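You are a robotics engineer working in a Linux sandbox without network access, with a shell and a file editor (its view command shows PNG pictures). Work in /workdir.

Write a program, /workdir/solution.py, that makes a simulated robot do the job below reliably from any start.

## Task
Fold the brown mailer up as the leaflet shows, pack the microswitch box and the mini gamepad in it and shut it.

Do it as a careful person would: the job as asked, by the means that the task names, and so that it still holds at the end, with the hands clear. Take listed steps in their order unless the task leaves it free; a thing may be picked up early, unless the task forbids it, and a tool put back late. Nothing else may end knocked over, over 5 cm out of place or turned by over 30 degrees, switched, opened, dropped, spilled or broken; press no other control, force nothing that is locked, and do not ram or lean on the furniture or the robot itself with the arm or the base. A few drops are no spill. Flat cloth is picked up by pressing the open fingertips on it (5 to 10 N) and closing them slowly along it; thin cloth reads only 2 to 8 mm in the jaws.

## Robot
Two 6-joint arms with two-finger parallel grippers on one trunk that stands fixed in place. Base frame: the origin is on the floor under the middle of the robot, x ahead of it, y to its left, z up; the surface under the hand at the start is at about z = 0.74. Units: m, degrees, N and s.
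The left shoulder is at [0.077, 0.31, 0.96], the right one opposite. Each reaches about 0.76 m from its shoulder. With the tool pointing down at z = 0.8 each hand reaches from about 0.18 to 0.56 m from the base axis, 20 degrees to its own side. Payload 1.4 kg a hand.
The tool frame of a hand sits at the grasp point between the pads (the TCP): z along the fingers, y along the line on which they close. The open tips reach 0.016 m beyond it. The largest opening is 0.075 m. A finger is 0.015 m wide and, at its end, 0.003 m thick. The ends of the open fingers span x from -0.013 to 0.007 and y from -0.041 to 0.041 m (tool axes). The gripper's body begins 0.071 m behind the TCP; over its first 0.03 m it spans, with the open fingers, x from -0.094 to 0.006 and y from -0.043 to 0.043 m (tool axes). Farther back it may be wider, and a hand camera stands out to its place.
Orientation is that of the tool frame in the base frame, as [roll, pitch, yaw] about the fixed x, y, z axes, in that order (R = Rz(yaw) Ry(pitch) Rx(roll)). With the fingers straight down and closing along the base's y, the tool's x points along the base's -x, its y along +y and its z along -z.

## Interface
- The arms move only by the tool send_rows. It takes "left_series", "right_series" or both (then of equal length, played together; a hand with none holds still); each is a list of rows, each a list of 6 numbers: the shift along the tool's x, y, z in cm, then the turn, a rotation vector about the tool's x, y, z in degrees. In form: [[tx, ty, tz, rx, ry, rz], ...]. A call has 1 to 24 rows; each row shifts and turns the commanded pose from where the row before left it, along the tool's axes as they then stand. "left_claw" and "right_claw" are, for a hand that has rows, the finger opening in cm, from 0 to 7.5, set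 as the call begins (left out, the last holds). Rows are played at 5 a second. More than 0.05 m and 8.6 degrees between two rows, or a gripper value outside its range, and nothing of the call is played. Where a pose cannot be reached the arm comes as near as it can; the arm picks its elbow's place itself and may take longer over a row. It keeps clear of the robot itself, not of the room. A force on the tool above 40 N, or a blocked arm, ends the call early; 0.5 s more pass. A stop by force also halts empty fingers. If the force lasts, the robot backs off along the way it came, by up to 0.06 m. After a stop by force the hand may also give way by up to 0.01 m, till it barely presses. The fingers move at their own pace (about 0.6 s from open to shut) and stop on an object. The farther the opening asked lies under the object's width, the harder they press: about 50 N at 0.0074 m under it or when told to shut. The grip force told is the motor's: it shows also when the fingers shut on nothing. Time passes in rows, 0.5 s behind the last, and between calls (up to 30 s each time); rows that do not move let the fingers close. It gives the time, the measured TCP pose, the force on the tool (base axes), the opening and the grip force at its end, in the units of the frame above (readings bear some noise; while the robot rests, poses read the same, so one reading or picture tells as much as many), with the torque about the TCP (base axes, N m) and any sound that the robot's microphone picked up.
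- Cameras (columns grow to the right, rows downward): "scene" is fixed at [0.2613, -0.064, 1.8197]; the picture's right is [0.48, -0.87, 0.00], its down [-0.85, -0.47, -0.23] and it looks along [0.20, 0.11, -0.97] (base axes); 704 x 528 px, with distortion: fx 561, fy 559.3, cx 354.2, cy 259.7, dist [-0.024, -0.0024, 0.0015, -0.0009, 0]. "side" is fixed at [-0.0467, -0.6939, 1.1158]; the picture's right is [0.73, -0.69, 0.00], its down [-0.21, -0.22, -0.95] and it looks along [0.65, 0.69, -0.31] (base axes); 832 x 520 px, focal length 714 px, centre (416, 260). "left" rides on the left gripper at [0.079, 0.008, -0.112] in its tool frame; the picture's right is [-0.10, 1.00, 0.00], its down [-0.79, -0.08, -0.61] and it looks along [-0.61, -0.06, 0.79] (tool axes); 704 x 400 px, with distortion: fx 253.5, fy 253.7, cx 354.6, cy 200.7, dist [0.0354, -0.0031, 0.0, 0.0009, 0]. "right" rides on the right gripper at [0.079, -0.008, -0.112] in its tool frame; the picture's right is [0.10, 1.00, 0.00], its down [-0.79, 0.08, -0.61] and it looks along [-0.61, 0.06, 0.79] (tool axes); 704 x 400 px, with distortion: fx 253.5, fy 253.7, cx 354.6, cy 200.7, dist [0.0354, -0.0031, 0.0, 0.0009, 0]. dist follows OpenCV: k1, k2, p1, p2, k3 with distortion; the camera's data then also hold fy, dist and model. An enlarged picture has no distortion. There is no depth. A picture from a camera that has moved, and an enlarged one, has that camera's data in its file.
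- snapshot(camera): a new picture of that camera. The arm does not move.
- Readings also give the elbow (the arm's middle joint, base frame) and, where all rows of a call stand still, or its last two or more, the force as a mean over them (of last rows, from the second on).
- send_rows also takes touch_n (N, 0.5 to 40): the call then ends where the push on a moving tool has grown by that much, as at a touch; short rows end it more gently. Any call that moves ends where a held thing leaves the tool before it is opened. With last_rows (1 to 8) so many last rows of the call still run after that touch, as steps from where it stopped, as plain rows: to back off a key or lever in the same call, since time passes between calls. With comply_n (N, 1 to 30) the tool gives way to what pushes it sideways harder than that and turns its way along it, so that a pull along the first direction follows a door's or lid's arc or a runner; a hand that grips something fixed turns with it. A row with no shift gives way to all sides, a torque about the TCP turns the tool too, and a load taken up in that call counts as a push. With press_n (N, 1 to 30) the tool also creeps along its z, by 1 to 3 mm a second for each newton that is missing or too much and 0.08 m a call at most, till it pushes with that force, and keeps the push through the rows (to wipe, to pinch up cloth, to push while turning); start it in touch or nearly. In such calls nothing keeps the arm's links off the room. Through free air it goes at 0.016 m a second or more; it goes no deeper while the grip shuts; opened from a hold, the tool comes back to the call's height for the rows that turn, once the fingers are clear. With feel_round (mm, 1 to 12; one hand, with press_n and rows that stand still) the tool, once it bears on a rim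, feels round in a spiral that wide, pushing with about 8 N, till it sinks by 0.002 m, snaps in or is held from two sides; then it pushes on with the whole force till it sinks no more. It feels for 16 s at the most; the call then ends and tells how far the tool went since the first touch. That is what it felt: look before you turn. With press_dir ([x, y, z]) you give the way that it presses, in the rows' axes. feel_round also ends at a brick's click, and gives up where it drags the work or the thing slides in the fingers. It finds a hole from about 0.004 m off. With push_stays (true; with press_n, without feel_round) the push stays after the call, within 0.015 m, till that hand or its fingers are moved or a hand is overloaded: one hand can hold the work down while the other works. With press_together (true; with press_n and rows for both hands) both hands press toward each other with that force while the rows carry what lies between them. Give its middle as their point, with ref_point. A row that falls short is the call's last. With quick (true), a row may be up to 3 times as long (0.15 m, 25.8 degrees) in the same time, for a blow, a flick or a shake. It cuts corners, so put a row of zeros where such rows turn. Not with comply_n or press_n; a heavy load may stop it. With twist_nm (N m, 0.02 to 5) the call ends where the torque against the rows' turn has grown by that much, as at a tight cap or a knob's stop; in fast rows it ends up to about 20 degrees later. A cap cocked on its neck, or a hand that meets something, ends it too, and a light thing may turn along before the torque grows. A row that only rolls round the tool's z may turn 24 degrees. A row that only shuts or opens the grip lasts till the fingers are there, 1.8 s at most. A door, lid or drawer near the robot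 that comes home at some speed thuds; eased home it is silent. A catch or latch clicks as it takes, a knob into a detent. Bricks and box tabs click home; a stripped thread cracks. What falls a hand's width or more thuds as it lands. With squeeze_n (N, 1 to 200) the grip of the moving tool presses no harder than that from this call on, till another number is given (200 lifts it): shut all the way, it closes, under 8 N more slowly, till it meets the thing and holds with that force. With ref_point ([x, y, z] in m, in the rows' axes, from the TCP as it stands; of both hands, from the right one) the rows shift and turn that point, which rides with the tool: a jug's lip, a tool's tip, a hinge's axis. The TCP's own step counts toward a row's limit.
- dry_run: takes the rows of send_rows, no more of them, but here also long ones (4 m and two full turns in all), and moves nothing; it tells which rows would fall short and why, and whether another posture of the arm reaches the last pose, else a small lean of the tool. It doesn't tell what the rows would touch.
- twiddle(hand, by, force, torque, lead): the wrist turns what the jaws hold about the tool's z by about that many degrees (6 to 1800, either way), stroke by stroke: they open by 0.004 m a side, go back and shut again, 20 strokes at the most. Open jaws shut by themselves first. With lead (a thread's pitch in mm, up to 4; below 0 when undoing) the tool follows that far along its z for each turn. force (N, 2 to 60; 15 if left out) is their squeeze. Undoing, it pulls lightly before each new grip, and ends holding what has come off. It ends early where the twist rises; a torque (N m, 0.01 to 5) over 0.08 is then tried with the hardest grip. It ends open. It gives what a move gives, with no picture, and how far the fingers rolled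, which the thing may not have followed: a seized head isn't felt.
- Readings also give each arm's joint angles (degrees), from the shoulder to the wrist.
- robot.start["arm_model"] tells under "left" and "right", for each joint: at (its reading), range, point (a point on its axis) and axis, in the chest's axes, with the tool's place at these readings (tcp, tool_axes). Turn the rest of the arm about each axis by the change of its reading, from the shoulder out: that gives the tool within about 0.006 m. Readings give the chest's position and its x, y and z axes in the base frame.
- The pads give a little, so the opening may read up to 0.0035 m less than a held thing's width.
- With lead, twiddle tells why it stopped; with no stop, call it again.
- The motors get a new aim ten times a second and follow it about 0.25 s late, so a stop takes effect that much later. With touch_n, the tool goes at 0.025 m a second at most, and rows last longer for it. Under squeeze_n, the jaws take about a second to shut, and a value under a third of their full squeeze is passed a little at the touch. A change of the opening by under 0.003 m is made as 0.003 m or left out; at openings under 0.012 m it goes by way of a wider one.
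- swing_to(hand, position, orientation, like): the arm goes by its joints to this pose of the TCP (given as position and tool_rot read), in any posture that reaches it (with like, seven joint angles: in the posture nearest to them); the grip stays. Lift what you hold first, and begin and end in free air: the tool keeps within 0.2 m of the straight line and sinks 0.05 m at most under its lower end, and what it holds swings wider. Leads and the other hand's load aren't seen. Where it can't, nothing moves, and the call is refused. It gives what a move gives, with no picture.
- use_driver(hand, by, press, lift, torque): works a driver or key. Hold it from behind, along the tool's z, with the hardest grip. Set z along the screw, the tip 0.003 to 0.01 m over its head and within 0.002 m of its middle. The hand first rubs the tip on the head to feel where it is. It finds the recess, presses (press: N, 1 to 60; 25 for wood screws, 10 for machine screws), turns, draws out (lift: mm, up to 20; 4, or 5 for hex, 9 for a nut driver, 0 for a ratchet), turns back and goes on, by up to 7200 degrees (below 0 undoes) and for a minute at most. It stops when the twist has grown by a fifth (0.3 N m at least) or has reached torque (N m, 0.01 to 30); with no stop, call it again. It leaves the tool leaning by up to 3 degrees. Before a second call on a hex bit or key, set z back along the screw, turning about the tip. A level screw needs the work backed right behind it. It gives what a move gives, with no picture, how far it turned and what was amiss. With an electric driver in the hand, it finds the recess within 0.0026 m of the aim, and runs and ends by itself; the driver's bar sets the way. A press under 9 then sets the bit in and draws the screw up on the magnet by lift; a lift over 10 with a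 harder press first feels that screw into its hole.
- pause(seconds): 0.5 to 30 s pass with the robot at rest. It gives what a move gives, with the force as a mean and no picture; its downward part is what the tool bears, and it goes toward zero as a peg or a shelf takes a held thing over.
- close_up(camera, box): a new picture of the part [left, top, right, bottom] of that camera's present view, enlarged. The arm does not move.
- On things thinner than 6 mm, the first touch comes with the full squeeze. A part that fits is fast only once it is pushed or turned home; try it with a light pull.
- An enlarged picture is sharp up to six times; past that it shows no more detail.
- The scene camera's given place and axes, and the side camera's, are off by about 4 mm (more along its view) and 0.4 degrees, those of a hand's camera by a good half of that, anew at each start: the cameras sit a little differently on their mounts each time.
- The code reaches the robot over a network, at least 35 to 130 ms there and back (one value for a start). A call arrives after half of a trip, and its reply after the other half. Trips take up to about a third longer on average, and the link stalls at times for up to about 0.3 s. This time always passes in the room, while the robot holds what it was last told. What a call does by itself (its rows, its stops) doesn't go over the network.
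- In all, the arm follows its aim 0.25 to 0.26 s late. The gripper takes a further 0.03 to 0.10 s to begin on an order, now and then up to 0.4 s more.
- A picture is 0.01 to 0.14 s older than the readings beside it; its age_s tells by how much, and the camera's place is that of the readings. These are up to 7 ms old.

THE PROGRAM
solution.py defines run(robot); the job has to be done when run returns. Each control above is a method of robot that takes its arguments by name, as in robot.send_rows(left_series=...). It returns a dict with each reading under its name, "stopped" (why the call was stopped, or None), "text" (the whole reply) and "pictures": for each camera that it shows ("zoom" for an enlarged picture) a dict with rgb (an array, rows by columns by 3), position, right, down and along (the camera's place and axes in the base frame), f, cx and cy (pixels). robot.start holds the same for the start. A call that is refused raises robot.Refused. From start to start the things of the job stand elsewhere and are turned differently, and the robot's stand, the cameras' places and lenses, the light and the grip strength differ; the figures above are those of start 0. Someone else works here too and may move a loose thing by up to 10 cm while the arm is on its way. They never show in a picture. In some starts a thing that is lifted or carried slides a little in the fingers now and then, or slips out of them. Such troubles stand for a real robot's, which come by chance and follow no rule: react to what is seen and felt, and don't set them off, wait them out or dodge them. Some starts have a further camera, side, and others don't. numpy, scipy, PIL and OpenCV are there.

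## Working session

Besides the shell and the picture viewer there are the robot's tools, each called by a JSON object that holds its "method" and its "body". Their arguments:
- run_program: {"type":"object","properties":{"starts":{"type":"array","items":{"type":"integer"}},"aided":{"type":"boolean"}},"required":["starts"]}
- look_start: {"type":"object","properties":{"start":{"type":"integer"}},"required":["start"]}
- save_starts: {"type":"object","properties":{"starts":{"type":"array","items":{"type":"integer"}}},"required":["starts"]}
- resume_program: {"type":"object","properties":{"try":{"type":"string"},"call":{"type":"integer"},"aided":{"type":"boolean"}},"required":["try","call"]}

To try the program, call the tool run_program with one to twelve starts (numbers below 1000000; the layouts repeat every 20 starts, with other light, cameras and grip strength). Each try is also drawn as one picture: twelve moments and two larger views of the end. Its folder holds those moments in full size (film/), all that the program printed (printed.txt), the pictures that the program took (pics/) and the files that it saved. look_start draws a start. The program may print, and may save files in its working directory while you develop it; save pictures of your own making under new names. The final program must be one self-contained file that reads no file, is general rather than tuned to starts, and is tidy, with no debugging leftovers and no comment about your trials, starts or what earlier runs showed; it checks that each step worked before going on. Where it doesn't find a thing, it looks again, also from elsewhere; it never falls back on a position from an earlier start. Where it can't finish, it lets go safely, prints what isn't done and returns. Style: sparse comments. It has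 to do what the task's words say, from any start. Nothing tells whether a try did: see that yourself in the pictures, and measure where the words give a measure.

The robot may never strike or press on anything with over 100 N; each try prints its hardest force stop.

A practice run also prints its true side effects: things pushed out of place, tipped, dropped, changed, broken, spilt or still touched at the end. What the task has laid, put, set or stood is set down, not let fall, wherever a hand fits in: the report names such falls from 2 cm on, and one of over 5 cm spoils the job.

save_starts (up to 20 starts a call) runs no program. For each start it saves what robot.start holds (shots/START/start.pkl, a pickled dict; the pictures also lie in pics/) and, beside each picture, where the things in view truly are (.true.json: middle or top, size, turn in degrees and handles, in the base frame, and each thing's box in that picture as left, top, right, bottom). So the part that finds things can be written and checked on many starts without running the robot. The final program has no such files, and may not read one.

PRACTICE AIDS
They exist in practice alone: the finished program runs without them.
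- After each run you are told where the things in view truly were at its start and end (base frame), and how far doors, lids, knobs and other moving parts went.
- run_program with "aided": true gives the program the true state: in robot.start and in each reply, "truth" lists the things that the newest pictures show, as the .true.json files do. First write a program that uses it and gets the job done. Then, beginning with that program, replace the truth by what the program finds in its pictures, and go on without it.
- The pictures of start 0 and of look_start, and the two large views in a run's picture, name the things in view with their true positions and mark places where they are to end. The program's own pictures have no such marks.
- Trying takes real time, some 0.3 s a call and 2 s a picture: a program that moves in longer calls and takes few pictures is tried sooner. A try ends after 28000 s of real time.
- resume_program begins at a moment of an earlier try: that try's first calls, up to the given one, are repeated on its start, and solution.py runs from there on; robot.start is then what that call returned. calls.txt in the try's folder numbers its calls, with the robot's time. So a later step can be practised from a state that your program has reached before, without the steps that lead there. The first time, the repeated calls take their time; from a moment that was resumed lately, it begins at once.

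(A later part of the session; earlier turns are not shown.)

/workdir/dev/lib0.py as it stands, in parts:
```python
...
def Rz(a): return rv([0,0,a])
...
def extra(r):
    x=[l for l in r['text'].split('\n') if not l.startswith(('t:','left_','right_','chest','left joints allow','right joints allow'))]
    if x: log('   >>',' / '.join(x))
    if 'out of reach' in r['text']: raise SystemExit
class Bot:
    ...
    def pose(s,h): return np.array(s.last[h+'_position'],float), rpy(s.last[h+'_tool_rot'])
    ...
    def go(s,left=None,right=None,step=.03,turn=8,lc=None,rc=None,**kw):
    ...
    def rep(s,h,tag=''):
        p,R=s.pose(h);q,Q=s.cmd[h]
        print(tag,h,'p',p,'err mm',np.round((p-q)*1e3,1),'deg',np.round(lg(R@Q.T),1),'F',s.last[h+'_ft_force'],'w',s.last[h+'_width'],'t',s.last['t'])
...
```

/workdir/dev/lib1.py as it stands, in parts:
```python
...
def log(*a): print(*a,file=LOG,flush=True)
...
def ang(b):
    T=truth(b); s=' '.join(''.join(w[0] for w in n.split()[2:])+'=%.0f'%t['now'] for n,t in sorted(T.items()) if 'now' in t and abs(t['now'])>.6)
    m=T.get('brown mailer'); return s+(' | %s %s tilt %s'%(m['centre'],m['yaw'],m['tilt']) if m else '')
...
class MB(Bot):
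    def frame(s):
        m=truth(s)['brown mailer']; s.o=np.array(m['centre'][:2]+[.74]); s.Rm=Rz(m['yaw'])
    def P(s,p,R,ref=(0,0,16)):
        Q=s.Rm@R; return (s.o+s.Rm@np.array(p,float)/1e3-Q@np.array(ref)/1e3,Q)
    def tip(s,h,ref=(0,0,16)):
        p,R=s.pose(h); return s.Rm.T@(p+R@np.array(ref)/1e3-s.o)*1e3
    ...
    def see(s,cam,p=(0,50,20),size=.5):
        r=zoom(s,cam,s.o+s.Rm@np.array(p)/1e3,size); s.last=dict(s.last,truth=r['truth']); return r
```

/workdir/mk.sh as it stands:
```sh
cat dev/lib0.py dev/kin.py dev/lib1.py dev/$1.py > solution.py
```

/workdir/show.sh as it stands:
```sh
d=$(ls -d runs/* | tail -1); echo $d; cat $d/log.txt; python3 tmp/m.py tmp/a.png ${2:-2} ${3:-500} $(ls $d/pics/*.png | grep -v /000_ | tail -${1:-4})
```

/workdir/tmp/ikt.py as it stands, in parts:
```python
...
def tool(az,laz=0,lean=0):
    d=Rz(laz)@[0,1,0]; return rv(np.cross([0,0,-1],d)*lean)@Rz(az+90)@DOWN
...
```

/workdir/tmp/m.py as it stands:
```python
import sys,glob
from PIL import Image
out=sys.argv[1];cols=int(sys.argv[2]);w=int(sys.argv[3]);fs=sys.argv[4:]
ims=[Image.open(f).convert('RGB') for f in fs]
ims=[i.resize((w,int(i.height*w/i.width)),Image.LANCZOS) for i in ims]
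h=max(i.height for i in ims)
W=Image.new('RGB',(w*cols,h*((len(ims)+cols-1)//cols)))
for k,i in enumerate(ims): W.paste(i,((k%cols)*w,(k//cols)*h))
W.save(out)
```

{"method": "run_program", "body": {"starts": [7], "aided": true}}

```text
start 7: the program ran to its end; ended at 20 s after 22 calls; force stops 0; side effects: mailer is still touched; picture: runs/006_start7/film.png
truly, at the start (base frame, m): brown mailer middle [0.412, -0.028, 0.741], turned -83.0 degrees; microswitch box middle [0.514, -0.332, 0.748], turned -22.0 degrees; brown mailer inside top [0.416, -0.027, 0.743], turned -83.0 degrees; mini gamepad middle [0.439, 0.347, 0.748], turned -146.0 degrees; brown mailer right front ear middle [0.347, -0.145, 0.741], turned to -0.0 degrees (shut 90.0, open 0.0); brown mailer front wall middle [0.332, -0.038, 0.741], turned to 0.0 degrees (shut 90.0, open 0.0); brown mailer right outer wall middle [0.428, -0.145, 0.741], turned to -0.0 degrees (shut 90.0, open 0.0); brown mailer right wall top middle [0.432, -0.177, 0.741], turned to -0.0 degrees (shut 90.0, open 0.0); brown mailer right inner wall middle [0.436, -0.209, 0.741], turned to -0.0 degrees (shut 90.0, open 0.0); brown mailer left front ear middle [0.32, 0.069, 0.741], turned to -0.0 degrees (shut 90.0, open 0.0); brown mailer right back ear middle [0.505, -0.124, 0.741], turned to 0.0 degrees (shut 90.0, open 0.0); brown mailer back wall middle [0.493, -0.017, 0.741], turned to -0.0 degrees (shut 90.0, open 0.0); brown mailer left outer wall middle [0.397, 0.089, 0.741], turned to -0.0 degrees (shut 90.0, open 0.0); brown mailer left wall top middle [0.393, 0.122, 0.741], turned to -0.0 degrees (shut 90.0, open 0.0); brown mailer left back ear middle [0.477, 0.089, 0.741], turned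 to 0.0 degrees (shut 90.0, open 0.0); brown mailer right lid wing middle [0.584, -0.105, 0.741], turned to 0.0 degrees (shut 90.0, open 0.0)
truly, at the end (base frame, m): brown mailer middle [0.414, -0.028, 0.741], turned -82.0 degrees; microswitch box middle [0.514, -0.332, 0.748], turned -22.0 degrees; brown mailer inside top [0.418, -0.028, 0.743], turned -82.0 degrees; mini gamepad middle [0.439, 0.347, 0.748], turned -146.0 degrees; brown mailer right front ear middle [0.351, -0.146, 0.742], turned to 0.0 degrees (shut 90.0, open 0.0); brown mailer left outer wall middle [0.397, 0.088, 0.742], turned to 0.0 degrees (shut 90.0, open 0.0); brown mailer front wall middle [0.334, -0.04, 0.742], turned to 0.0 degrees (shut 90.0, open 0.0); brown mailer left back ear middle [0.477, 0.089, 0.742], turned to 0.1 degrees (shut 90.0, open 0.0); brown mailer back wall middle [0.494, -0.017, 0.741], turned to 0.0 degrees (shut 90.0, open 0.0); brown mailer left wall top middle [0.392, 0.121, 0.742], turned to -0.0 degrees (shut 90.0, open 0.0); brown mailer left front ear middle [0.32, 0.067, 0.742], turned to 0.0 degrees (shut 90.0, open 0.0); brown mailer left inner wall middle [0.388, 0.152, 0.742], turned to -0.0 degrees (shut 90.0, open 0.0); brown mailer right outer wall middle [0.431, -0.145, 0.742], turned to 0.0 degrees (shut 90.0, open 0.0); brown mailer left lid wing middle [0.559, 0.092, 0.742], turned to 0.0 degrees (shut 90.0, open 0.0); brown mailer right wall top middle [0.436, -0.178, 0.742], turned to 0.0 degrees (shut 90.0, open 0.0); brown mailer lid middle [0.573, -0.006, 0.742], turned to 0.0 degrees (shut 90.0, open 0.0)
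truly, parts that move: brown mailer right front ear turns from 90 (shut) to 0 (open) degrees: -0 at the start, -0 to -0 on the way, 0 at the end; brown mailer front wall turns from 90 (shut) to 0 (open) degrees: 0 at the start, 0 to 0 on the way, 0 at the end; brown mailer right outer wall turns from 90 (shut) to 0 (open) degrees: -0 at the start, -0 to -0 on the way, 0 at the end; brown mailer right wall top turns from 90 (shut) to 0 (open) degrees: -0 at the start, -0 to -0 on the way, 0 at the end; brown mailer right inner wall turns from 90 (shut) to 0 (open) degrees: -0 at the start, -0 to -0 on the way, 0 at the end; brown mailer left front ear turns from 90 (shut) to 0 (open) degrees: -0 at the start, -0 to -0 on the way, 0 at the end; brown mailer right back ear turns from 90 (shut) to 0 (open) degrees: 0 at the start, 0 to 0 on the way, 0 at the end; brown mailer back wall turns from 90 (shut) to 0 (open) degrees: -0 at the start, -0 to -0 on the way, 0 at the end
```

```bash
cd /workdir; sh show.sh
```

```text
runs/006_start7
 l tip [-51.7  19.9 101.4] err [-1.7 -0.1  1.4] [-0.1 -0.   0.4] F [-6.1 -6.  -0.8]  | [0.412, -0.028, 0.741] -83.0 tilt 0 
 r tip [150.7 -60.7  99.7] err [ 0.6 -0.7 -0.3] [-0.  -0.3 -0.2] F [-1.   1.1 -0.3]  | [0.412, -0.028, 0.741] -83.0 tilt 0 
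 l tip [-49.3  22.9   6.1] err [ 0.7  2.9 11.1] [ 0.2 -0.3  0.4] F [-1.2  0.1  7.4]  | [0.413, -0.028, 0.741] -83.0 tilt 0 
 r tip [  50.7 -126.1   30.6] err [ 0.7 -1.1  0.6] [-0.2 -0.   0.3] F [1.  0.1 4.7]  | [0.413, -0.028, 0.741] -83.0 tilt 0 
10 r tip [  48.6 -124.5   11.1] err [-1.3  0.5  1.1] [-0.   0.3  0.2] F [ 0.8 -0.2  3.5]  | [0.413, -0.028, 0.741] -83.0 tilt 0 
5 r tip [  48.9 -125.     6.2] err [-1.   0.   1.2] [-0.1  0.2  0.2] F [0.  0.1 2.2]  | [0.413, -0.028, 0.741] -83.0 tilt 0 
0 r tip [  48.9 -125.1    3.9] err [-1.1 -0.2  3.8] [0.2 0.1 0.2] F [ 1.2 -2.4  4.5]  | [0.413, -0.028, 0.741] -83.0 tilt 0 
-5 r tip [  49.8 -124.3    3.4] err [-0.3  0.6  8.3] [ 0.6 -0.3  0.2] F [ 0.9 -4.  10.9]  | [0.413, -0.028, 0.741] -83.0 tilt 0 
-120 r tip [  50.  -124.     3.8] err [-0.1 -4.2  5.7] [ 0.5 -0.6  0.4] F [-0.4 -6.6  7.5]  | [0.413, -0.028, 0.741] -83.0 tilt 0 
-115 r tip [  50.6 -123.4    3.4] err [ 0.5 -8.3  5.4] [-0.2 -1.1  0.7] F [  1.1 -10.4  11.5]  | [0.413, -0.028, 0.741] -83.0 tilt 0 
-110 r tip [  50.9 -122.8    3.3] err [  0.8 -12.7   5.4] [-0.8 -1.4  1.1] F [  0.7 -12.5  14.3]  | [0.413, -0.028, 0.741] -83.0 tilt 0 
-105 r tip [  51.6 -122.5    3.3] err [  1.3 -17.    5.5] [-1.9 -2.   1.4] F [ -0.4 -15.6  16.4]  | [0.413, -0.028, 0.741] -83.0 tilt 0 
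-100 r tip [  51.7 -122.     3.3] err [  1.3 -21.3   5.6] [-2.9 -2.2  1.6] F [ -1.7 -17.6  18.2]  | [0.413, -0.028, 0.741] -83.0 tilt 0 
2 r tip [  51.7 -121.8    3.7] err [  1.3 -21.1   2. ] [-3.  -2.1  1.6] F [ -1.9 -14.7  11.9]  | [0.413, -0.028, 0.741] -83.0 tilt 0 
6 r tip [  55.7 -110.2    5.4] err [ 5.5 -9.7 -0.4] [-1.9 -0.6 -0.4] F [ 4.  -3.6  4. ]  | [0.414, -0.028, 0.741] -82.0 tilt 0 
10 r tip [  55.2 -109.8    5.8] err [ 5.  -9.4 -4. ] [-1.8 -0.5 -0.3] F [ 1.1 -1.4  0.2]  | [0.414, -0.028, 0.741] -82.0 tilt 0 
15 r tip [  52.3 -106.7   10.3] err [ 2.2 -6.4 -4.6] [-1.2 -0.2 -0.2] F [-1.5 -0.5 -3.3]  | [0.414, -0.028, 0.741] -82.0 tilt 0 
20 r tip [  48.4 -103.3   17. ] err [-1.5 -3.2 -3. ] [-0.4  0.3  0.1] F [-1.4  2.1 -2.8]  | [0.414, -0.028, 0.741] -82.0 tilt 0 
 r tip [  48.4 -103.3   17. ] err [-1.5 -3.2 -3. ] [-0.4  0.3  0.1] F [-1.4  2.1 -2.8]  | [0.414, -0.028, 0.741] -82.0 tilt 0 
```

View /workdir/tmp/a.png

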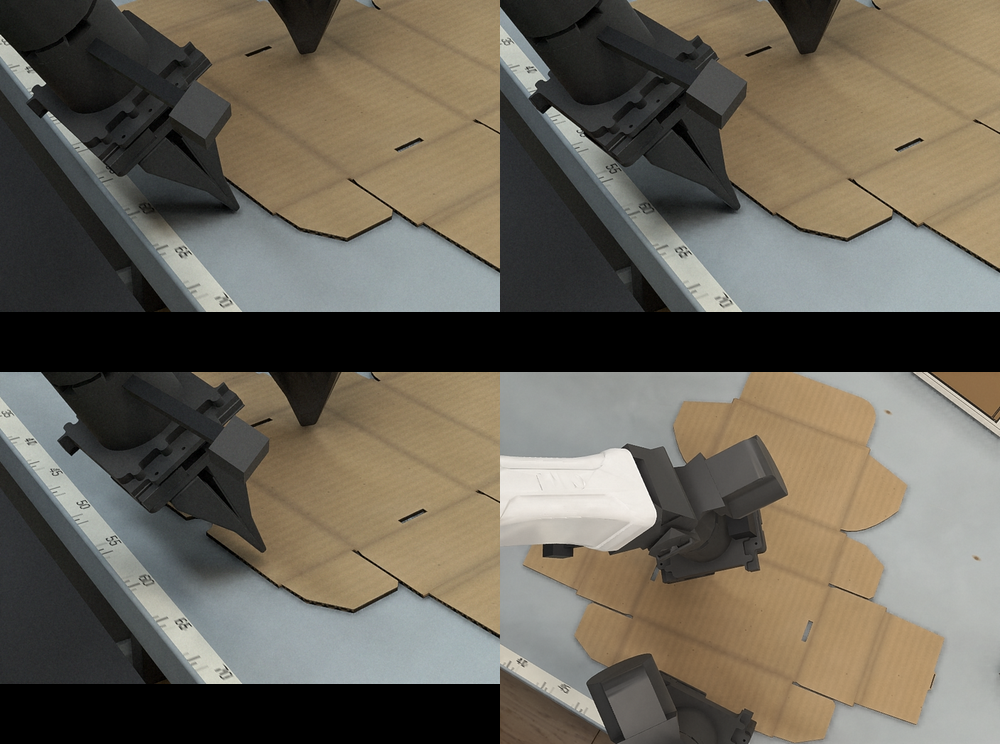

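```bash
cd /workdir; cat > dev/e2.py <<'E'
def run(robot):
    b=MB(robot); b.frame()
    RL=tool(-60,-60,20); RR=tool(90,0,10)
    b.go(left=b.P([-50,20,100],RL),right=b.P([150,-60,100],RR),lc=0,rc=3)
    b.see('scene')
    b.go(left=b.P([-50,20,-8],RL)); b.rep('left')
    for lean in (10,30):
        log('lean',lean)
        RR=tool(90,0,lean); ref=(0,15,16)
        if (RR@[0,1,0])[1]>0: ref=(0,-15,16)
        def g(y,z,show=True,**k):
            b.go(right=b.P([50,y,z],RR,ref),**k)
            if show: log('%.0f %.1f'%(y,z),'tip',np.round(b.tip('right',ref),1),'F',np.round(b.Rm.T@b.last['right_ft_force'],1),ang(b).split('|')[0])
        g(-122,30,False);g(-122,8,False);g(-122,-3)
        z0=b.tip('right',ref)[2]
        g(-122,z0+1)
        for y in (-116,-110,-104):g(y,z0+1)
        b.see('side',[50,-100,10],.15)
        for dz in (5,9,14,20): g(-104+dz*.2,z0+dz)
        b.see('side',[50,-100,10],.15)
        g(-130,30)
E
sh mk.sh e2
```

```text
(no output)
```

{"method": "run_program", "body": {"starts": [7], "aided": true}}

```text
start 7: the program ran to its end; ended at 29 s after 31 calls; force stops 1, the hardest at 40 N; side effects: mailer is still touched; picture: runs/007_start7/film.png
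truly, at the start (base frame, m): brown mailer middle [0.412, -0.028, 0.741], turned -83.0 degrees; microswitch box middle [0.514, -0.332, 0.748], turned -22.0 degrees; brown mailer inside top [0.416, -0.027, 0.743], turned -83.0 degrees; mini gamepad middle [0.439, 0.347, 0.748], turned -146.0 degrees; brown mailer right front ear middle [0.347, -0.145, 0.741], turned to -0.0 degrees (shut 90.0, open 0.0); brown mailer front wall middle [0.332, -0.038, 0.741], turned to 0.0 degrees (shut 90.0, open 0.0); brown mailer right outer wall middle [0.428, -0.145, 0.741], turned to -0.0 degrees (shut 90.0, open 0.0); brown mailer right wall top middle [0.432, -0.177, 0.741], turned to -0.0 degrees (shut 90.0, open 0.0); brown mailer right inner wall middle [0.436, -0.209, 0.741], turned to -0.0 degrees (shut 90.0, open 0.0); brown mailer left front ear middle [0.32, 0.069, 0.741], turned to -0.0 degrees (shut 90.0, open 0.0); brown mailer right back ear middle [0.505, -0.124, 0.741], turned to 0.0 degrees (shut 90.0, open 0.0); brown mailer back wall middle [0.493, -0.017, 0.741], turned to -0.0 degrees (shut 90.0, open 0.0); brown mailer left outer wall middle [0.397, 0.089, 0.741], turned to -0.0 degrees (shut 90.0, open 0.0); brown mailer left wall top middle [0.393, 0.122, 0.741], turned to -0.0 degrees (shut 90.0, open 0.0); brown mailer left back ear middle [0.477, 0.089, 0.741], turned to 0.0 degrees (shut 90.0, open 0.0); brown mailer right lid wing middle [0.584, -0.105, 0.741], turned to 0.0 degrees (shut 90.0, open 0.0)
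truly, at the end (base frame, m): brown mailer middle [0.417, -0.027, 0.742], turned -82.0 degrees; microswitch box middle [0.514, -0.332, 0.748], turned -22.0 degrees; brown mailer inside top [0.421, -0.026, 0.743], turned -82.0 degrees; mini gamepad middle [0.439, 0.347, 0.748], turned -146.0 degrees; brown mailer left outer wall middle [0.401, 0.09, 0.742], turned to 0.1 degrees (shut 90.0, open 0.0); brown mailer right front ear middle [0.353, -0.144, 0.742], turned to 0.0 degrees (shut 90.0, open 0.0); brown mailer left back ear middle [0.481, 0.09, 0.742], turned to 0.1 degrees (shut 90.0, open 0.0); brown mailer back wall middle [0.497, -0.016, 0.741], turned to 0.0 degrees (shut 90.0, open 0.0); brown mailer front wall middle [0.337, -0.038, 0.742], turned to -0.0 degrees (shut 90.0, open 0.0); brown mailer left wall top middle [0.396, 0.123, 0.742], turned to -0.0 degrees (shut 90.0, open 0.0); brown mailer left front ear middle [0.323, 0.069, 0.742], turned to 0.0 degrees (shut 90.0, open 0.0); brown mailer left inner wall middle [0.392, 0.154, 0.742], turned to -0.0 degrees (shut 90.0, open 0.0); brown mailer right outer wall middle [0.433, -0.144, 0.742], turned to 0.0 degrees (shut 90.0, open 0.0); brown mailer left lid wing middle [0.562, 0.093, 0.742], turned to 0.0 degrees (shut 90.0, open 0.0); brown mailer lid middle [0.576, -0.005, 0.742], turned to -0.0 degrees (shut 90.0, open 0.0); brown mailer right wall top middle [0.437, -0.176, 0.742], turned to -0.0 degrees (shut 90.0, open 0.0)
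truly, parts that move: brown mailer right front ear turns from 90 (shut) to 0 (open) degrees: -0 at the start, -0 to -0 on the way, 0 at the end; brown mailer front wall turns from 90 (shut) to 0 (open) degrees: 0 at the start, 0 to 0.1 on the way, -0 at the end; brown mailer right outer wall turns from 90 (shut) to 0 (open) degrees: -0 at the start, -0 to -0 on the way, 0 at the end; brown mailer right wall top turns from 90 (shut) to 0 (open) degrees: -0 at the start, -0 to -0 on the way, -0 at the end; brown mailer right inner wall turns from 90 (shut) to 0 (open) degrees: -0 at the start, -0 to -0 on the way, -0 at the end; brown mailer left front ear turns from 90 (shut) to 0 (open) degrees: -0 at the start, -0 to -0 on the way, 0 at the end; brown mailer right back ear turns from 90 (shut) to 0 (open) degrees: 0 at the start, 0 to 0 on the way, 0 at the end; brown mailer back wall turns from 90 (shut) to 0 (open) degrees: -0 at the start, -0 to -0 on the way, 0 at the end
```

```bash
cd /workdir; sh show.sh
```

```text
runs/007_start7
 l tip [-48.6  22.7   5.9] err [ 1.3  2.5 13.9] [ 0.5 -0.3  0.5] F [-3.  -1.5  9.3]  | [0.413, -0.028, 0.741] -83.0 tilt 0 
lean 10
-122 -3.0 tip [  49.6 -121.7    1.9] F [ 4.  -4.8  7.8]  
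-122 2.9 tip [  49.1 -122.1    2.5] F [ 0.1  1.9 -0.8]  
-116 2.9 tip [  48.2 -116.1    4.4] F [ 1.1 -2.2  0.7]  
-110 2.9 tip [  49.2 -111.     4.3] F [ 1.  -1.5  0.7]  
-104 2.9 tip [  51.5 -109.     2.9] F [ 1.3 -2.1  0.2]  
-103 6.9 tip [  52.  -107.6    5.4] F [ 0.1 -0.8 -0.9]  
-102 10.9 tip [  50.3 -105.2    8.4] F [ 1.   0.4 -5. ]  
-101 15.9 tip [  51.  -102.8   13.1] F [ 0.3 -0.2 -1.7]  
-100 21.9 tip [  50.7 -102.1   18.8] F [-0.7  0.4 -2.2]  
-130 30.0 tip [  50.3 -130.8   27.9] F [-2.   3.2 -1.3]  
lean 30
   >> stops so far: 1, the hardest at 40 N / stopped in row 1 (right hand): the force on the tool passed its limit at 40 N (the readings are from after the stop); the commanded pose is now the measured one
STOP stopped in row 1 (right hand): the force on the tool passed its limit at 40 N (the readings are from after the stop); the commanded pose is now the measured one
-122 -3.0 tip [  48.2 -121.1    5.1] F [-0.2  0.8  0.8]  
   >> stops so far: 1, the hardest at 40 N
-122 6.1 tip [  48.6 -121.9    5. ] F [ 0.9 -0.2  1. ]  
   >> stops so far: 1, the hardest at 40 N
-116 6.1 tip [  48.3 -115.6    6.5] F [-0.6  0.4 -1.7]  
   >> stops so far: 1, the hardest at 40 N
-110 6.1 tip [  49.2 -109.7    7. ] F [ 2.1 -1.7  0.9]  
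   >> stops so far: 1, the hardest at 40 N
-104 6.1 tip [  48.7 -103.3    8.3] F [ 0.6 -1.6  0. ]  
   >> stops so far: 1, the hardest at 40 N
-103 10.1 tip [  50.8 -103.6    8.8] F [ 0.5 -0.1 -0.5]  
   >> stops so far: 1, the hardest at 40 N
-102 14.1 tip [  51.9 -104.2   11.2] F [-0.2 -0.3 -1.1]  
   >> stops so far: 1, the hardest at 40 N
-101 19.1 tip [  51.1 -102.6   16.6] F [ 0.2  0.5 -2.3]  
   >> stops so far: 1, the hardest at 40 N
-100 25.1 tip [  51.6 -102.3   22.6] F [ 0.6 -0.6 -1.6]  
   >> stops so far: 1, the hardest at 40 N
-130 30.0 tip [  49.6 -129.8   27.5] F [1.7 0.1 0.2]  
```

View /workdir/tmp/a.png

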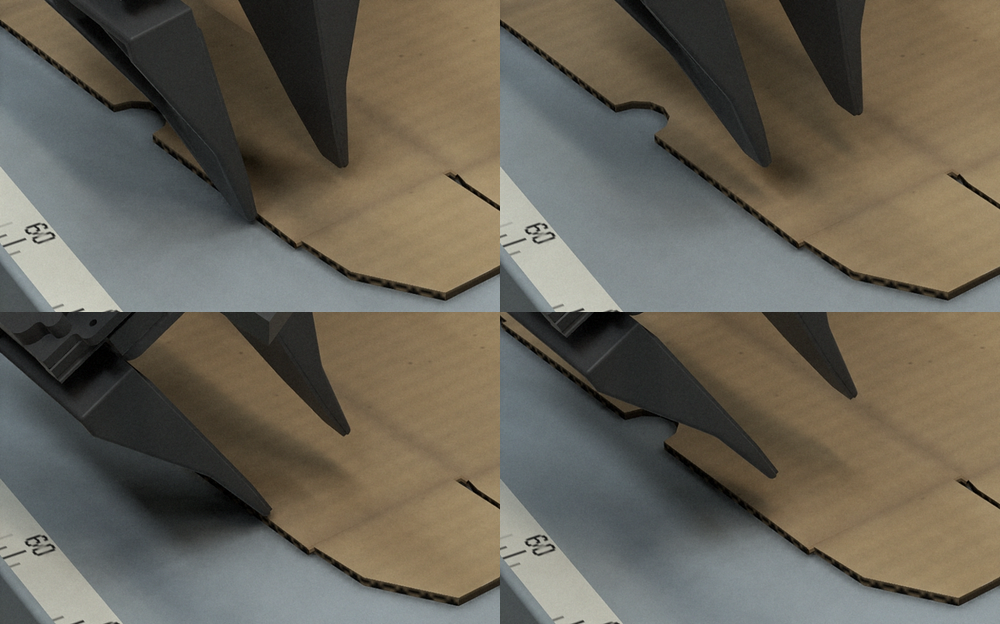

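```bash
cd /workdir; sed -i "s/'left joints allow','right joints allow'/'left joints allow','right joints allow','stops so far'/" dev/lib0.py
sed -i "s/'=%.0f'%t\['now'\]/'=%.1f'%t['now']/; s/abs(t\['now'\])>.6/abs(t['now'])>.25/" dev/lib1.py
cat > dev/e2.py <<'E'
def run(robot):
    b=MB(robot); b.frame()
    RL=tool(-60,-60,20); RR=tool(90,0,10)
    b.go(left=b.P([-10,10,100],RL),right=b.P([150,-60,100],RR),lc=0,rc=3)
    b.see('scene')
    b.go(left=b.P([-10,10,15],RL)); b.go(left=b.P([-10,10,-22],RL),step=.004); b.rep('left')
    for lean in (10,35):
        log('lean',lean); b.frame()
        RR=tool(90,0,lean); ref=(0,15,16)
        if (RR@[0,1,0])[1]>0: ref=(0,-15,16)
        def g(y,z,show=True,**k):
            b.go(right=b.P([35,y,z],RR,ref),**k)
            if show: log('%.0f %.1f'%(y,z),'tip',np.round(b.tip('right',ref),1),'F',np.round(b.Rm.T@b.last['right_ft_force'],1),ang(b).split('tilt')[0])
        g(-118,30,False);g(-118,12,False);g(-118,-3,step=.003)
        z0=b.tip('right',ref)[2]
        g(-118,z0-.5)
        for y in (-110,-104,-98):g(y,z0-.5,step=.003)
        b.see('side',[35,-100,10],.1)
        for dz in (3,6,9,12,15,20): g(-98+dz*.1,z0+dz,step=.002)
        b.see('side',[35,-100,10],.1)
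        g(-130,30)
E
sh mk.sh e2
```

```text
(no output)
```

{"method": "run_program", "body": {"starts": [7], "aided": true}}

```text
start 7: the program ran to its end; ended at 9 s after 5 calls; force stops 0; side effects: mailer is still touched; picture: runs/008_start7/film.png
truly, at the start (base frame, m): brown mailer middle [0.412, -0.028, 0.741], turned -83.0 degrees; microswitch box middle [0.514, -0.332, 0.748], turned -22.0 degrees; brown mailer inside top [0.416, -0.027, 0.743], turned -83.0 degrees; mini gamepad middle [0.439, 0.347, 0.748], turned -146.0 degrees; brown mailer right front ear middle [0.347, -0.145, 0.741], turned to -0.0 degrees (shut 90.0, open 0.0); brown mailer front wall middle [0.332, -0.038, 0.741], turned to 0.0 degrees (shut 90.0, open 0.0); brown mailer right outer wall middle [0.428, -0.145, 0.741], turned to -0.0 degrees (shut 90.0, open 0.0); brown mailer right wall top middle [0.432, -0.177, 0.741], turned to -0.0 degrees (shut 90.0, open 0.0); brown mailer right inner wall middle [0.436, -0.209, 0.741], turned to -0.0 degrees (shut 90.0, open 0.0); brown mailer left front ear middle [0.32, 0.069, 0.741], turned to -0.0 degrees (shut 90.0, open 0.0); brown mailer right back ear middle [0.505, -0.124, 0.741], turned to 0.0 degrees (shut 90.0, open 0.0); brown mailer back wall middle [0.493, -0.017, 0.741], turned to -0.0 degrees (shut 90.0, open 0.0); brown mailer left outer wall middle [0.397, 0.089, 0.741], turned to -0.0 degrees (shut 90.0, open 0.0); brown mailer left wall top middle [0.393, 0.122, 0.741], turned to -0.0 degrees (shut 90.0, open 0.0); brown mailer left back ear middle [0.477, 0.089, 0.741], turned to 0.0 degrees (shut 90.0, open 0.0); brown mailer right lid wing middle [0.584, -0.105, 0.741], turned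 to 0.0 degrees (shut 90.0, open 0.0)
truly, at the end (base frame, m): brown mailer middle [0.412, -0.028, 0.741], turned -83.0 degrees; microswitch box middle [0.514, -0.332, 0.748], turned -22.0 degrees; brown mailer inside top [0.416, -0.027, 0.743], turned -83.0 degrees; mini gamepad middle [0.439, 0.347, 0.748], turned -146.0 degrees; brown mailer back wall middle [0.493, -0.017, 0.741], turned to 0.0 degrees (shut 90.0, open 0.0); brown mailer right front ear middle [0.347, -0.145, 0.742], turned to 0.0 degrees (shut 90.0, open 0.0); brown mailer front wall middle [0.332, -0.038, 0.741], turned to 0.0 degrees (shut 90.0, open 0.0); brown mailer left outer wall middle [0.397, 0.089, 0.741], turned to 0.0 degrees (shut 90.0, open 0.0); brown mailer left back ear middle [0.477, 0.089, 0.741], turned to 0.0 degrees (shut 90.0, open 0.0); brown mailer right outer wall middle [0.428, -0.145, 0.741], turned to 0.0 degrees (shut 90.0, open 0.0); brown mailer right wall top middle [0.432, -0.177, 0.742], turned to -0.0 degrees (shut 90.0, open 0.0); brown mailer left front ear middle [0.32, 0.068, 0.741], turned to 0.0 degrees (shut 90.0, open 0.0); brown mailer left wall top middle [0.393, 0.122, 0.742], turned to -0.0 degrees (shut 90.0, open 0.0); brown mailer right inner wall middle [0.436, -0.209, 0.742], turned to -0.0 degrees (shut 90.0, open 0.0); brown mailer right back ear middle [0.505, -0.124, 0.741], turned to 0.0 degrees (shut 90.0, open 0.0); brown mailer lid middle [0.572, -0.007, 0.742], turned to -0.0 degrees (shut 90.0, open 0.0)
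truly, parts that move: brown mailer right front ear turns from 90 (shut) to 0 (open) degrees: -0 at the start, -0 to -0 on the way, 0 at the end; brown mailer front wall turns from 90 (shut) to 0 (open) degrees: 0 at the start, 0 to 0 on the way, 0 at the end; brown mailer right outer wall turns from 90 (shut) to 0 (open) degrees: -0 at the start, -0 to -0 on the way, 0 at the end; brown mailer right wall top turns from 90 (shut) to 0 (open) degrees: -0 at the start, -0 to -0 on the way, -0 at the end; brown mailer right inner wall turns from 90 (shut) to 0 (open) degrees: -0 at the start, -0 to -0 on the way, -0 at the end; brown mailer left front ear turns from 90 (shut) to 0 (open) degrees: -0 at the start, -0 to -0 on the way, 0 at the end; brown mailer right back ear turns from 90 (shut) to 0 (open) degrees: 0 at the start, 0 to 0 on the way, 0 at the end; brown mailer back wall turns from 90 (shut) to 0 (open) degrees: -0 at the start, -0 to -0 on the way, 0 at the end
```

```bash
cd /workdir; sh show.sh
```

```text
runs/008_start7
 l tip [-9.3 12.2  5.5] err [ 0.7  2.1 27.5] [ 0.3 -0.1  0.3] F [-5.2 -6.1 12.4]  | [0.412, -0.028, 0.741] -83.0 tilt 0 
lean 10
   >> right hand out of reach, approached as far as the arm can: row 2 (row 2: the arm would meet the other arm; short by 0.005 m and 0.0 degrees)
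```

View /workdir/tmp/a.png

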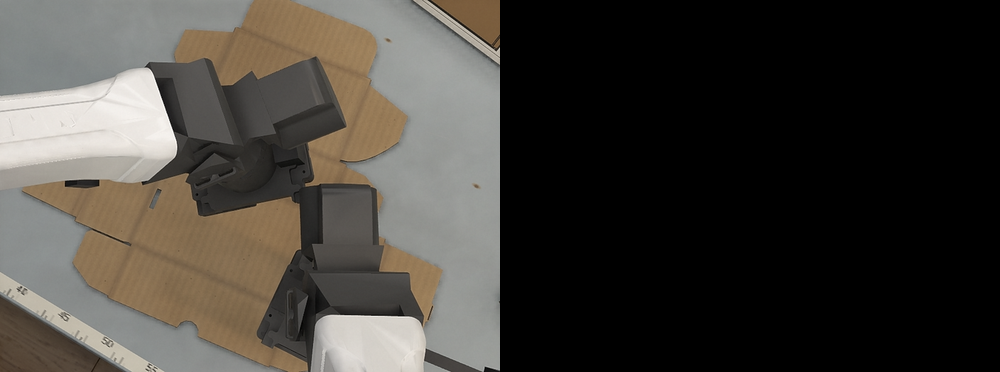

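```bash
cd /workdir; sed -i 's/RL=tool(-60,-60,20)/RL=tool(0,-90,35)/; s/\[-10,10,/[-30,0,/g' dev/e2.py; sh mk.sh e2
```

```text
(no output)
```

{"method": "run_program", "body": {"starts": [7], "aided": true}}

```text
start 7: the program ran to its end; ended at 41 s after 36 calls; force stops 0; side effects: mailer is still touched; picture: runs/009_start7/film.png
truly, at the start (base frame, m): brown mailer middle [0.412, -0.028, 0.741], turned -83.0 degrees; microswitch box middle [0.514, -0.332, 0.748], turned -22.0 degrees; brown mailer inside top [0.416, -0.027, 0.743], turned -83.0 degrees; mini gamepad middle [0.439, 0.347, 0.748], turned -146.0 degrees; brown mailer right front ear middle [0.347, -0.145, 0.741], turned to -0.0 degrees (shut 90.0, open 0.0); brown mailer front wall middle [0.332, -0.038, 0.741], turned to 0.0 degrees (shut 90.0, open 0.0); brown mailer right outer wall middle [0.428, -0.145, 0.741], turned to -0.0 degrees (shut 90.0, open 0.0); brown mailer right wall top middle [0.432, -0.177, 0.741], turned to -0.0 degrees (shut 90.0, open 0.0); brown mailer right inner wall middle [0.436, -0.209, 0.741], turned to -0.0 degrees (shut 90.0, open 0.0); brown mailer left front ear middle [0.32, 0.069, 0.741], turned to -0.0 degrees (shut 90.0, open 0.0); brown mailer right back ear middle [0.505, -0.124, 0.741], turned to 0.0 degrees (shut 90.0, open 0.0); brown mailer back wall middle [0.493, -0.017, 0.741], turned to -0.0 degrees (shut 90.0, open 0.0); brown mailer left outer wall middle [0.397, 0.089, 0.741], turned to -0.0 degrees (shut 90.0, open 0.0); brown mailer left wall top middle [0.393, 0.122, 0.741], turned to -0.0 degrees (shut 90.0, open 0.0); brown mailer left back ear middle [0.477, 0.089, 0.741], turned to 0.0 degrees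 (shut 90.0, open 0.0); brown mailer right lid wing middle [0.584, -0.105, 0.741], turned to 0.0 degrees (shut 90.0, open 0.0)
truly, at the end (base frame, m): brown mailer middle [0.422, -0.039, 0.741], turned -80.0 degrees; microswitch box middle [0.514, -0.332, 0.748], turned -22.0 degrees; brown mailer inside top [0.426, -0.038, 0.743], turned -80.0 degrees; mini gamepad middle [0.439, 0.347, 0.748], turned -146.0 degrees; brown mailer front wall middle [0.343, -0.052, 0.742], turned to 0.5 degrees (shut 90.0, open 0.0); brown mailer left outer wall middle [0.403, 0.078, 0.742], turned to 0.0 degrees (shut 90.0, open 0.0); brown mailer back wall middle [0.503, -0.025, 0.742], turned to 0.0 degrees (shut 90.0, open 0.0); brown mailer right front ear middle [0.362, -0.158, 0.742], turned to 0.0 degrees (shut 90.0, open 0.0); brown mailer left back ear middle [0.483, 0.081, 0.742], turned to 0.0 degrees (shut 90.0, open 0.0); brown mailer left front ear middle [0.326, 0.054, 0.742], turned to 0.0 degrees (shut 90.0, open 0.0); brown mailer left wall top middle [0.398, 0.11, 0.742], turned to -0.0 degrees (shut 90.0, open 0.0); brown mailer left inner wall middle [0.392, 0.142, 0.742], turned to -0.0 degrees (shut 90.0, open 0.0); brown mailer right outer wall middle [0.442, -0.155, 0.741], turned to 0.0 degrees (shut 90.0, open 0.0); brown mailer lid middle [0.581, -0.012, 0.742], turned to -0.0 degrees (shut 90.0, open 0.0); brown mailer left lid wing middle [0.565, 0.085, 0.742], turned to 0.0 degrees (shut 90.0, open 0.0); brown mailer right back ear middle [0.519, -0.131, 0.742], turned to 0.1 degrees (shut 90.0, open 0.0)
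truly, parts that move: brown mailer right front ear turns from 90 (shut) to 0 (open) degrees: -0 at the start, -0 to -0 on the way, 0 at the end; brown mailer front wall turns from 90 (shut) to 0 (open) degrees: 0 at the start, 0 to 1.2 on the way, 0.5 at the end; brown mailer right outer wall turns from 90 (shut) to 0 (open) degrees: -0 at the start, -0 to 0.1 on the way, 0 at the end; brown mailer right wall top turns from 90 (shut) to 0 (open) degrees: -0 at the start, -0 to -0 on the way, -0 at the end; brown mailer right inner wall turns from 90 (shut) to 0 (open) degrees: -0 at the start, -0 to -0 on the way, -0 at the end; brown mailer left front ear turns from 90 (shut) to 0 (open) degrees: -0 at the start, -0 to -0 on the way, 0 at the end; brown mailer right back ear turns from 90 (shut) to 0 (open) degrees: 0 at the start, 0 to 0.1 on the way, 0.1 at the end; brown mailer back wall turns from 90 (shut) to 0 (open) degrees: -0 at the start, -0 to -0 on the way, 0 at the end
```

```bash
cd /workdir; sh show.sh
```

```text
runs/009_start7
 l tip [-20.3   6.7   7.6] err [ 8.9  6.7 29. ] [ 0.4 -3.8 -0.5] F [-2.8 -2.3  9.4]  | [0.417, -0.037, 0.741] -83.0 tilt 0 
lean 10
-118 -3.0 tip [  33.6 -117.5    1.9] F [-0.2  1.6  3.9]  | [0.417, -0.037, 0.741] -83.0 
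-118 1.4 tip [  33.5 -117.5    2.3] F [-0.9  1.   1. ]  | [0.418, -0.037, 0.741] -83.0 
-110 1.4 tip [  34.6 -112.8    2.2] F [ 2.1 -3.9  0.5]  | [0.418, -0.037, 0.741] -83.0 
-104 1.4 tip [  35.4 -109.3    2.2] F [ 0.6 -1.5  0.7]  | [0.418, -0.037, 0.741] -83.0 
-98 1.4 tip [  36.5 -108.     1.8] F [ 3.  -5.8  4.3]  | [0.418, -0.037, 0.741] -82.0 
-98 4.9 tip [  37.8 -107.     2.8] F [ 0.5 -3.2  0.4]  | [0.419, -0.038, 0.741] -82.0 
-97 7.9 tip [  37.5 -106.7    4.3] F [-3.4  4.2 -3.7] fw=0.9 | [0.419, -0.038, 0.741] -82.0 
-97 10.9 tip [  38.2 -106.7    4.8] F [-0.2 -0.4 -1.6] fw=1.2 | [0.419, -0.038, 0.741] -82.0 
-97 13.9 tip [  35.  -102.8   10.3] F [-0.8  0.1  0.1] fw=1.2 | [0.419, -0.038, 0.741] -82.0 
-96 16.9 tip [  33.1 -100.1   13.9] F [ 0.3 -0.3 -2.1] fw=1.2 | [0.419, -0.038, 0.741] -82.0 
-96 21.9 tip [ 34.1 -99.2  18.8] F [-1.3  0.9 -0.9] fw=1.2 | [0.419, -0.038, 0.741] -82.0 
-130 30.0 tip [  35.  -131.4   28.4] F [-4.1  5.4 -3. ] fw=1.2 | [0.419, -0.038, 0.741] -82.0 
lean 35
-118 -3.0 tip [  35.5 -118.     5.2] F [-0.7 -3.9 10.1] fw=1.2 | [0.419, -0.038, 0.741] -82.0 
-118 4.7 tip [  35.6 -117.7    5.8] F [-1.1 -1.2  0.3] fw=1.2 | [0.419, -0.038, 0.741] -82.0 
-110 4.7 tip [  35.8 -116.8    5.5] F [ 0.2 -5.2  5.1] fw=1.2 | [0.419, -0.038, 0.741] -82.0 
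-104 4.7 tip [  36.6 -116.3    5.5] F [-0.2 -9.8  8.6] fw=1.2 | [0.419, -0.038, 0.741] -82.0 
-98 4.7 tip [  36.8 -115.5    5.2] F [ -0.3 -10.9  10.7] fw=1.2 | [0.419, -0.038, 0.741] -82.0 
-98 8.2 tip [  40.  -108.2    6.9] F [ 1.6 -1.9  0.8] fw=0.8 | [0.421, -0.038, 0.741] -81.0 
-97 11.2 tip [  39.  -106.3    7.7] F [-1.6 -1.6 -1.6] fw=0.8 | [0.422, -0.039, 0.741] -81.0 
-97 14.2 tip [  39.  -106.3    7.8] F [ 1.  -2.8 -1.1] fw=0.8 | [0.422, -0.039, 0.741] -81.0 
-97 17.2 tip [  38.2 -103.7   11.8] F [-0.3 -0.9 -1.7] fw=0.5 | [0.422, -0.039, 0.741] -80.0 
-96 20.2 tip [  34.4 -100.2   15.7] F [-0.  -0.8 -2. ] fw=0.5 | [0.422, -0.039, 0.741] -80.0 
-96 25.2 tip [ 34.6 -98.3  20.9] F [ 0.3 -0.3 -1.6] fw=0.5 | [0.422, -0.039, 0.741] -80.0 
-130 30.0 tip [  34.  -128.3   28.9] F [-0.5  1.9 -2.1] fw=0.5 | [0.422, -0.039, 0.741] -80.0 
```

View /workdir/tmp/a.png

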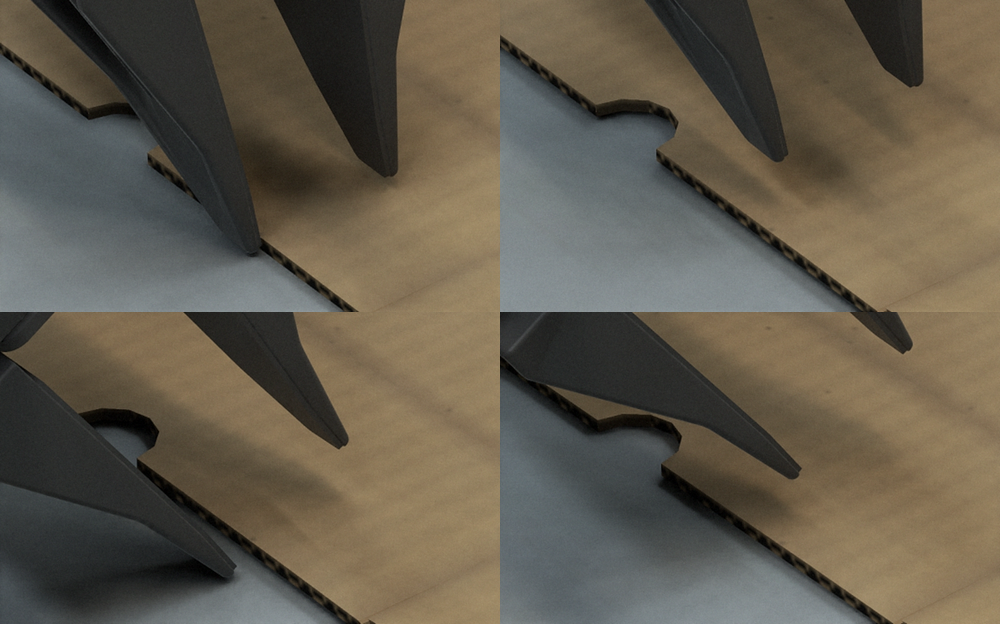

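```bash
cd /workdir
cat > dev/e3.py <<'E'
def run(robot):
    b=MB(robot); b.frame(); D=[]
    def rec(h): D.append((h,b.cmd[h],b.pose(h),b.last[h+'_joint angles'],b.last[h+'_ft_force'],b.last[h+'_ft_torque']))
    for h,p,R in (('right',[170,-130],tool(45,0,0)),('right',[170,100],tool(0,90,30)),('left',[-170,100],tool(-60,-45,25))):
        b.go(**{h:b.P(p+[80],R)},lc=0 if h=='left' else None,rc=0 if h=='right' else None)
        b.go(**{h:b.P(p+[15],R)}); rec(h)
        for d,r in (([0,0,-8],0),([0,0,-20],0),([10,0,-20],0),([-10,0,-20],0),([0,10,-20],0),([0,-10,-20],0),([0,0,-20],5),([0,0,-20],-5),([0,0,-8],0),([0,0,15],0)):
            b.go(**{h:b.P(np.array(p+[0])+d,Rz(r)@R)},step=.004); rec(h)
        b.go(**{h:b.P(p+[120],R)})
    pickle.dump((D,robot.start['arm_model']),open('stiff.pkl','wb'))
E
sh mk.sh e3
```

```text
(no output)
```

{"method": "run_program", "body": {"starts": [7]}}

```text
start 7: the program crashed; ended at 0 s after 0 calls; force stops 0; side effects: none; picture: runs/010_start7/film.png
truly, at the start (base frame, m): brown mailer middle [0.412, -0.028, 0.741], turned -83.0 degrees; microswitch box middle [0.514, -0.332, 0.748], turned -22.0 degrees; brown mailer inside top [0.416, -0.027, 0.743], turned -83.0 degrees; mini gamepad middle [0.439, 0.347, 0.748], turned -146.0 degrees; brown mailer right front ear middle [0.347, -0.145, 0.741], turned to -0.0 degrees (shut 90.0, open 0.0); brown mailer front wall middle [0.332, -0.038, 0.741], turned to 0.0 degrees (shut 90.0, open 0.0); brown mailer right outer wall middle [0.428, -0.145, 0.741], turned to -0.0 degrees (shut 90.0, open 0.0); brown mailer right wall top middle [0.432, -0.177, 0.741], turned to -0.0 degrees (shut 90.0, open 0.0); brown mailer right inner wall middle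 [0.436, -0.209, 0.741], turned to -0.0 degrees (shut 90.0, open 0.0); brown mailer left front ear middle [0.32, 0.069, 0.741], turned to -0.0 degrees (shut 90.0, open 0.0); brown mailer right back ear middle [0.505, -0.124, 0.741], turned to 0.0 degrees (shut 90.0, open 0.0); brown mailer back wall middle [0.493, -0.017, 0.741], turned to -0.0 degrees (shut 90.0, open 0.0); brown mailer left outer wall middle [0.397, 0.089, 0.741], turned to -0.0 degrees (shut 90.0, open 0.0); brown mailer left wall top middle [0.393, 0.122, 0.741], turned to -0.0 degrees (shut 90.0, open 0.0); brown mailer left back ear middle [0.477, 0.089, 0.741], turned to 0.0 degrees (shut 90.0, open 0.0); brown mailer right lid wing middle [0.584, -0.105, 0.741], turned to 0.0 degrees (shut 90.0, open 0.0)
truly, at the end (base frame, m): brown mailer middle [0.412, -0.028, 0.741], turned -83.0 degrees; microswitch box middle [0.514, -0.332, 0.748], turned -22.0 degrees; brown mailer inside top [0.416, -0.027, 0.743], turned -83.0 degrees; mini gamepad middle [0.439, 0.347, 0.748], turned -146.0 degrees; brown mailer right front ear middle [0.347, -0.145, 0.741], turned to -0.0 degrees (shut 90.0, open 0.0); brown mailer front wall middle [0.332, -0.038, 0.741], turned to 0.0 degrees (shut 90.0, open 0.0); brown mailer right outer wall middle [0.428, -0.145, 0.741], turned to -0.0 degrees (shut 90.0, open 0.0); brown mailer right wall top middle [0.432, -0.177, 0.741], turned to -0.0 degrees (shut 90.0, open 0.0); brown mailer right inner wall middle [0.436, -0.209, 0.741], turned to -0.0 degrees (shut 90.0, open 0.0); brown mailer left front ear middle [0.32, 0.069, 0.741], turned to -0.0 degrees (shut 90.0, open 0.0); brown mailer right back ear middle [0.505, -0.124, 0.741], turned to 0.0 degrees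 (shut 90.0, open 0.0); brown mailer back wall middle [0.493, -0.017, 0.741], turned to -0.0 degrees (shut 90.0, open 0.0); brown mailer left outer wall middle [0.397, 0.089, 0.741], turned to -0.0 degrees (shut 90.0, open 0.0); brown mailer left wall top middle [0.393, 0.122, 0.741], turned to -0.0 degrees (shut 90.0, open 0.0); brown mailer left back ear middle [0.477, 0.089, 0.741], turned to 0.0 degrees (shut 90.0, open 0.0); brown mailer right lid wing middle [0.584, -0.105, 0.741], turned to 0.0 degrees (shut 90.0, open 0.0)
truly, parts that move: brown mailer right front ear turns from 90 (shut) to 0 (open) degrees: -0 at the start, -0 to -0 on the way, -0 at the end; brown mailer front wall turns from 90 (shut) to 0 (open) degrees: 0 at the start, 0 to 0 on the way, 0 at the end; brown mailer right outer wall turns from 90 (shut) to 0 (open) degrees: -0 at the start, -0 to -0 on the way, -0 at the end; brown mailer right wall top turns from 90 (shut) to 0 (open) degrees: -0 at the start, -0 to -0 on the way, -0 at the end; brown mailer right inner wall turns from 90 (shut) to 0 (open) degrees: -0 at the start, -0 to -0 on the way, -0 at the end; brown mailer left front ear turns from 90 (shut) to 0 (open) degrees: -0 at the start, -0 to -0 on the way, -0 at the end; brown mailer right back ear turns from 90 (shut) to 0 (open) degrees: 0 at the start, 0 to 0 on the way, 0 at the end; brown mailer back wall turns from 90 (shut) to 0 (open) degrees: -0 at the start, -0 to -0 on the way, -0 at the end
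Traceback (most recent call last):
  File "solution.py", line 112, in run
    b=MB(robot); b.frame(); D=[]
                 ~~~~~~~^^
  File "solution.py", line 101, in frame
    m=truth(s)['brown mailer']; s.o=np.array(m['centre'][:2]+[.74]); s.Rm=Rz(m['yaw'])
      ~~~~~^^^
  File "solution.py", line 93, in truth
    return {t['name']:t for t in b.last['truth']}
                                 ~~~~~~^^^^^^^^^
KeyError: 'truth'
```

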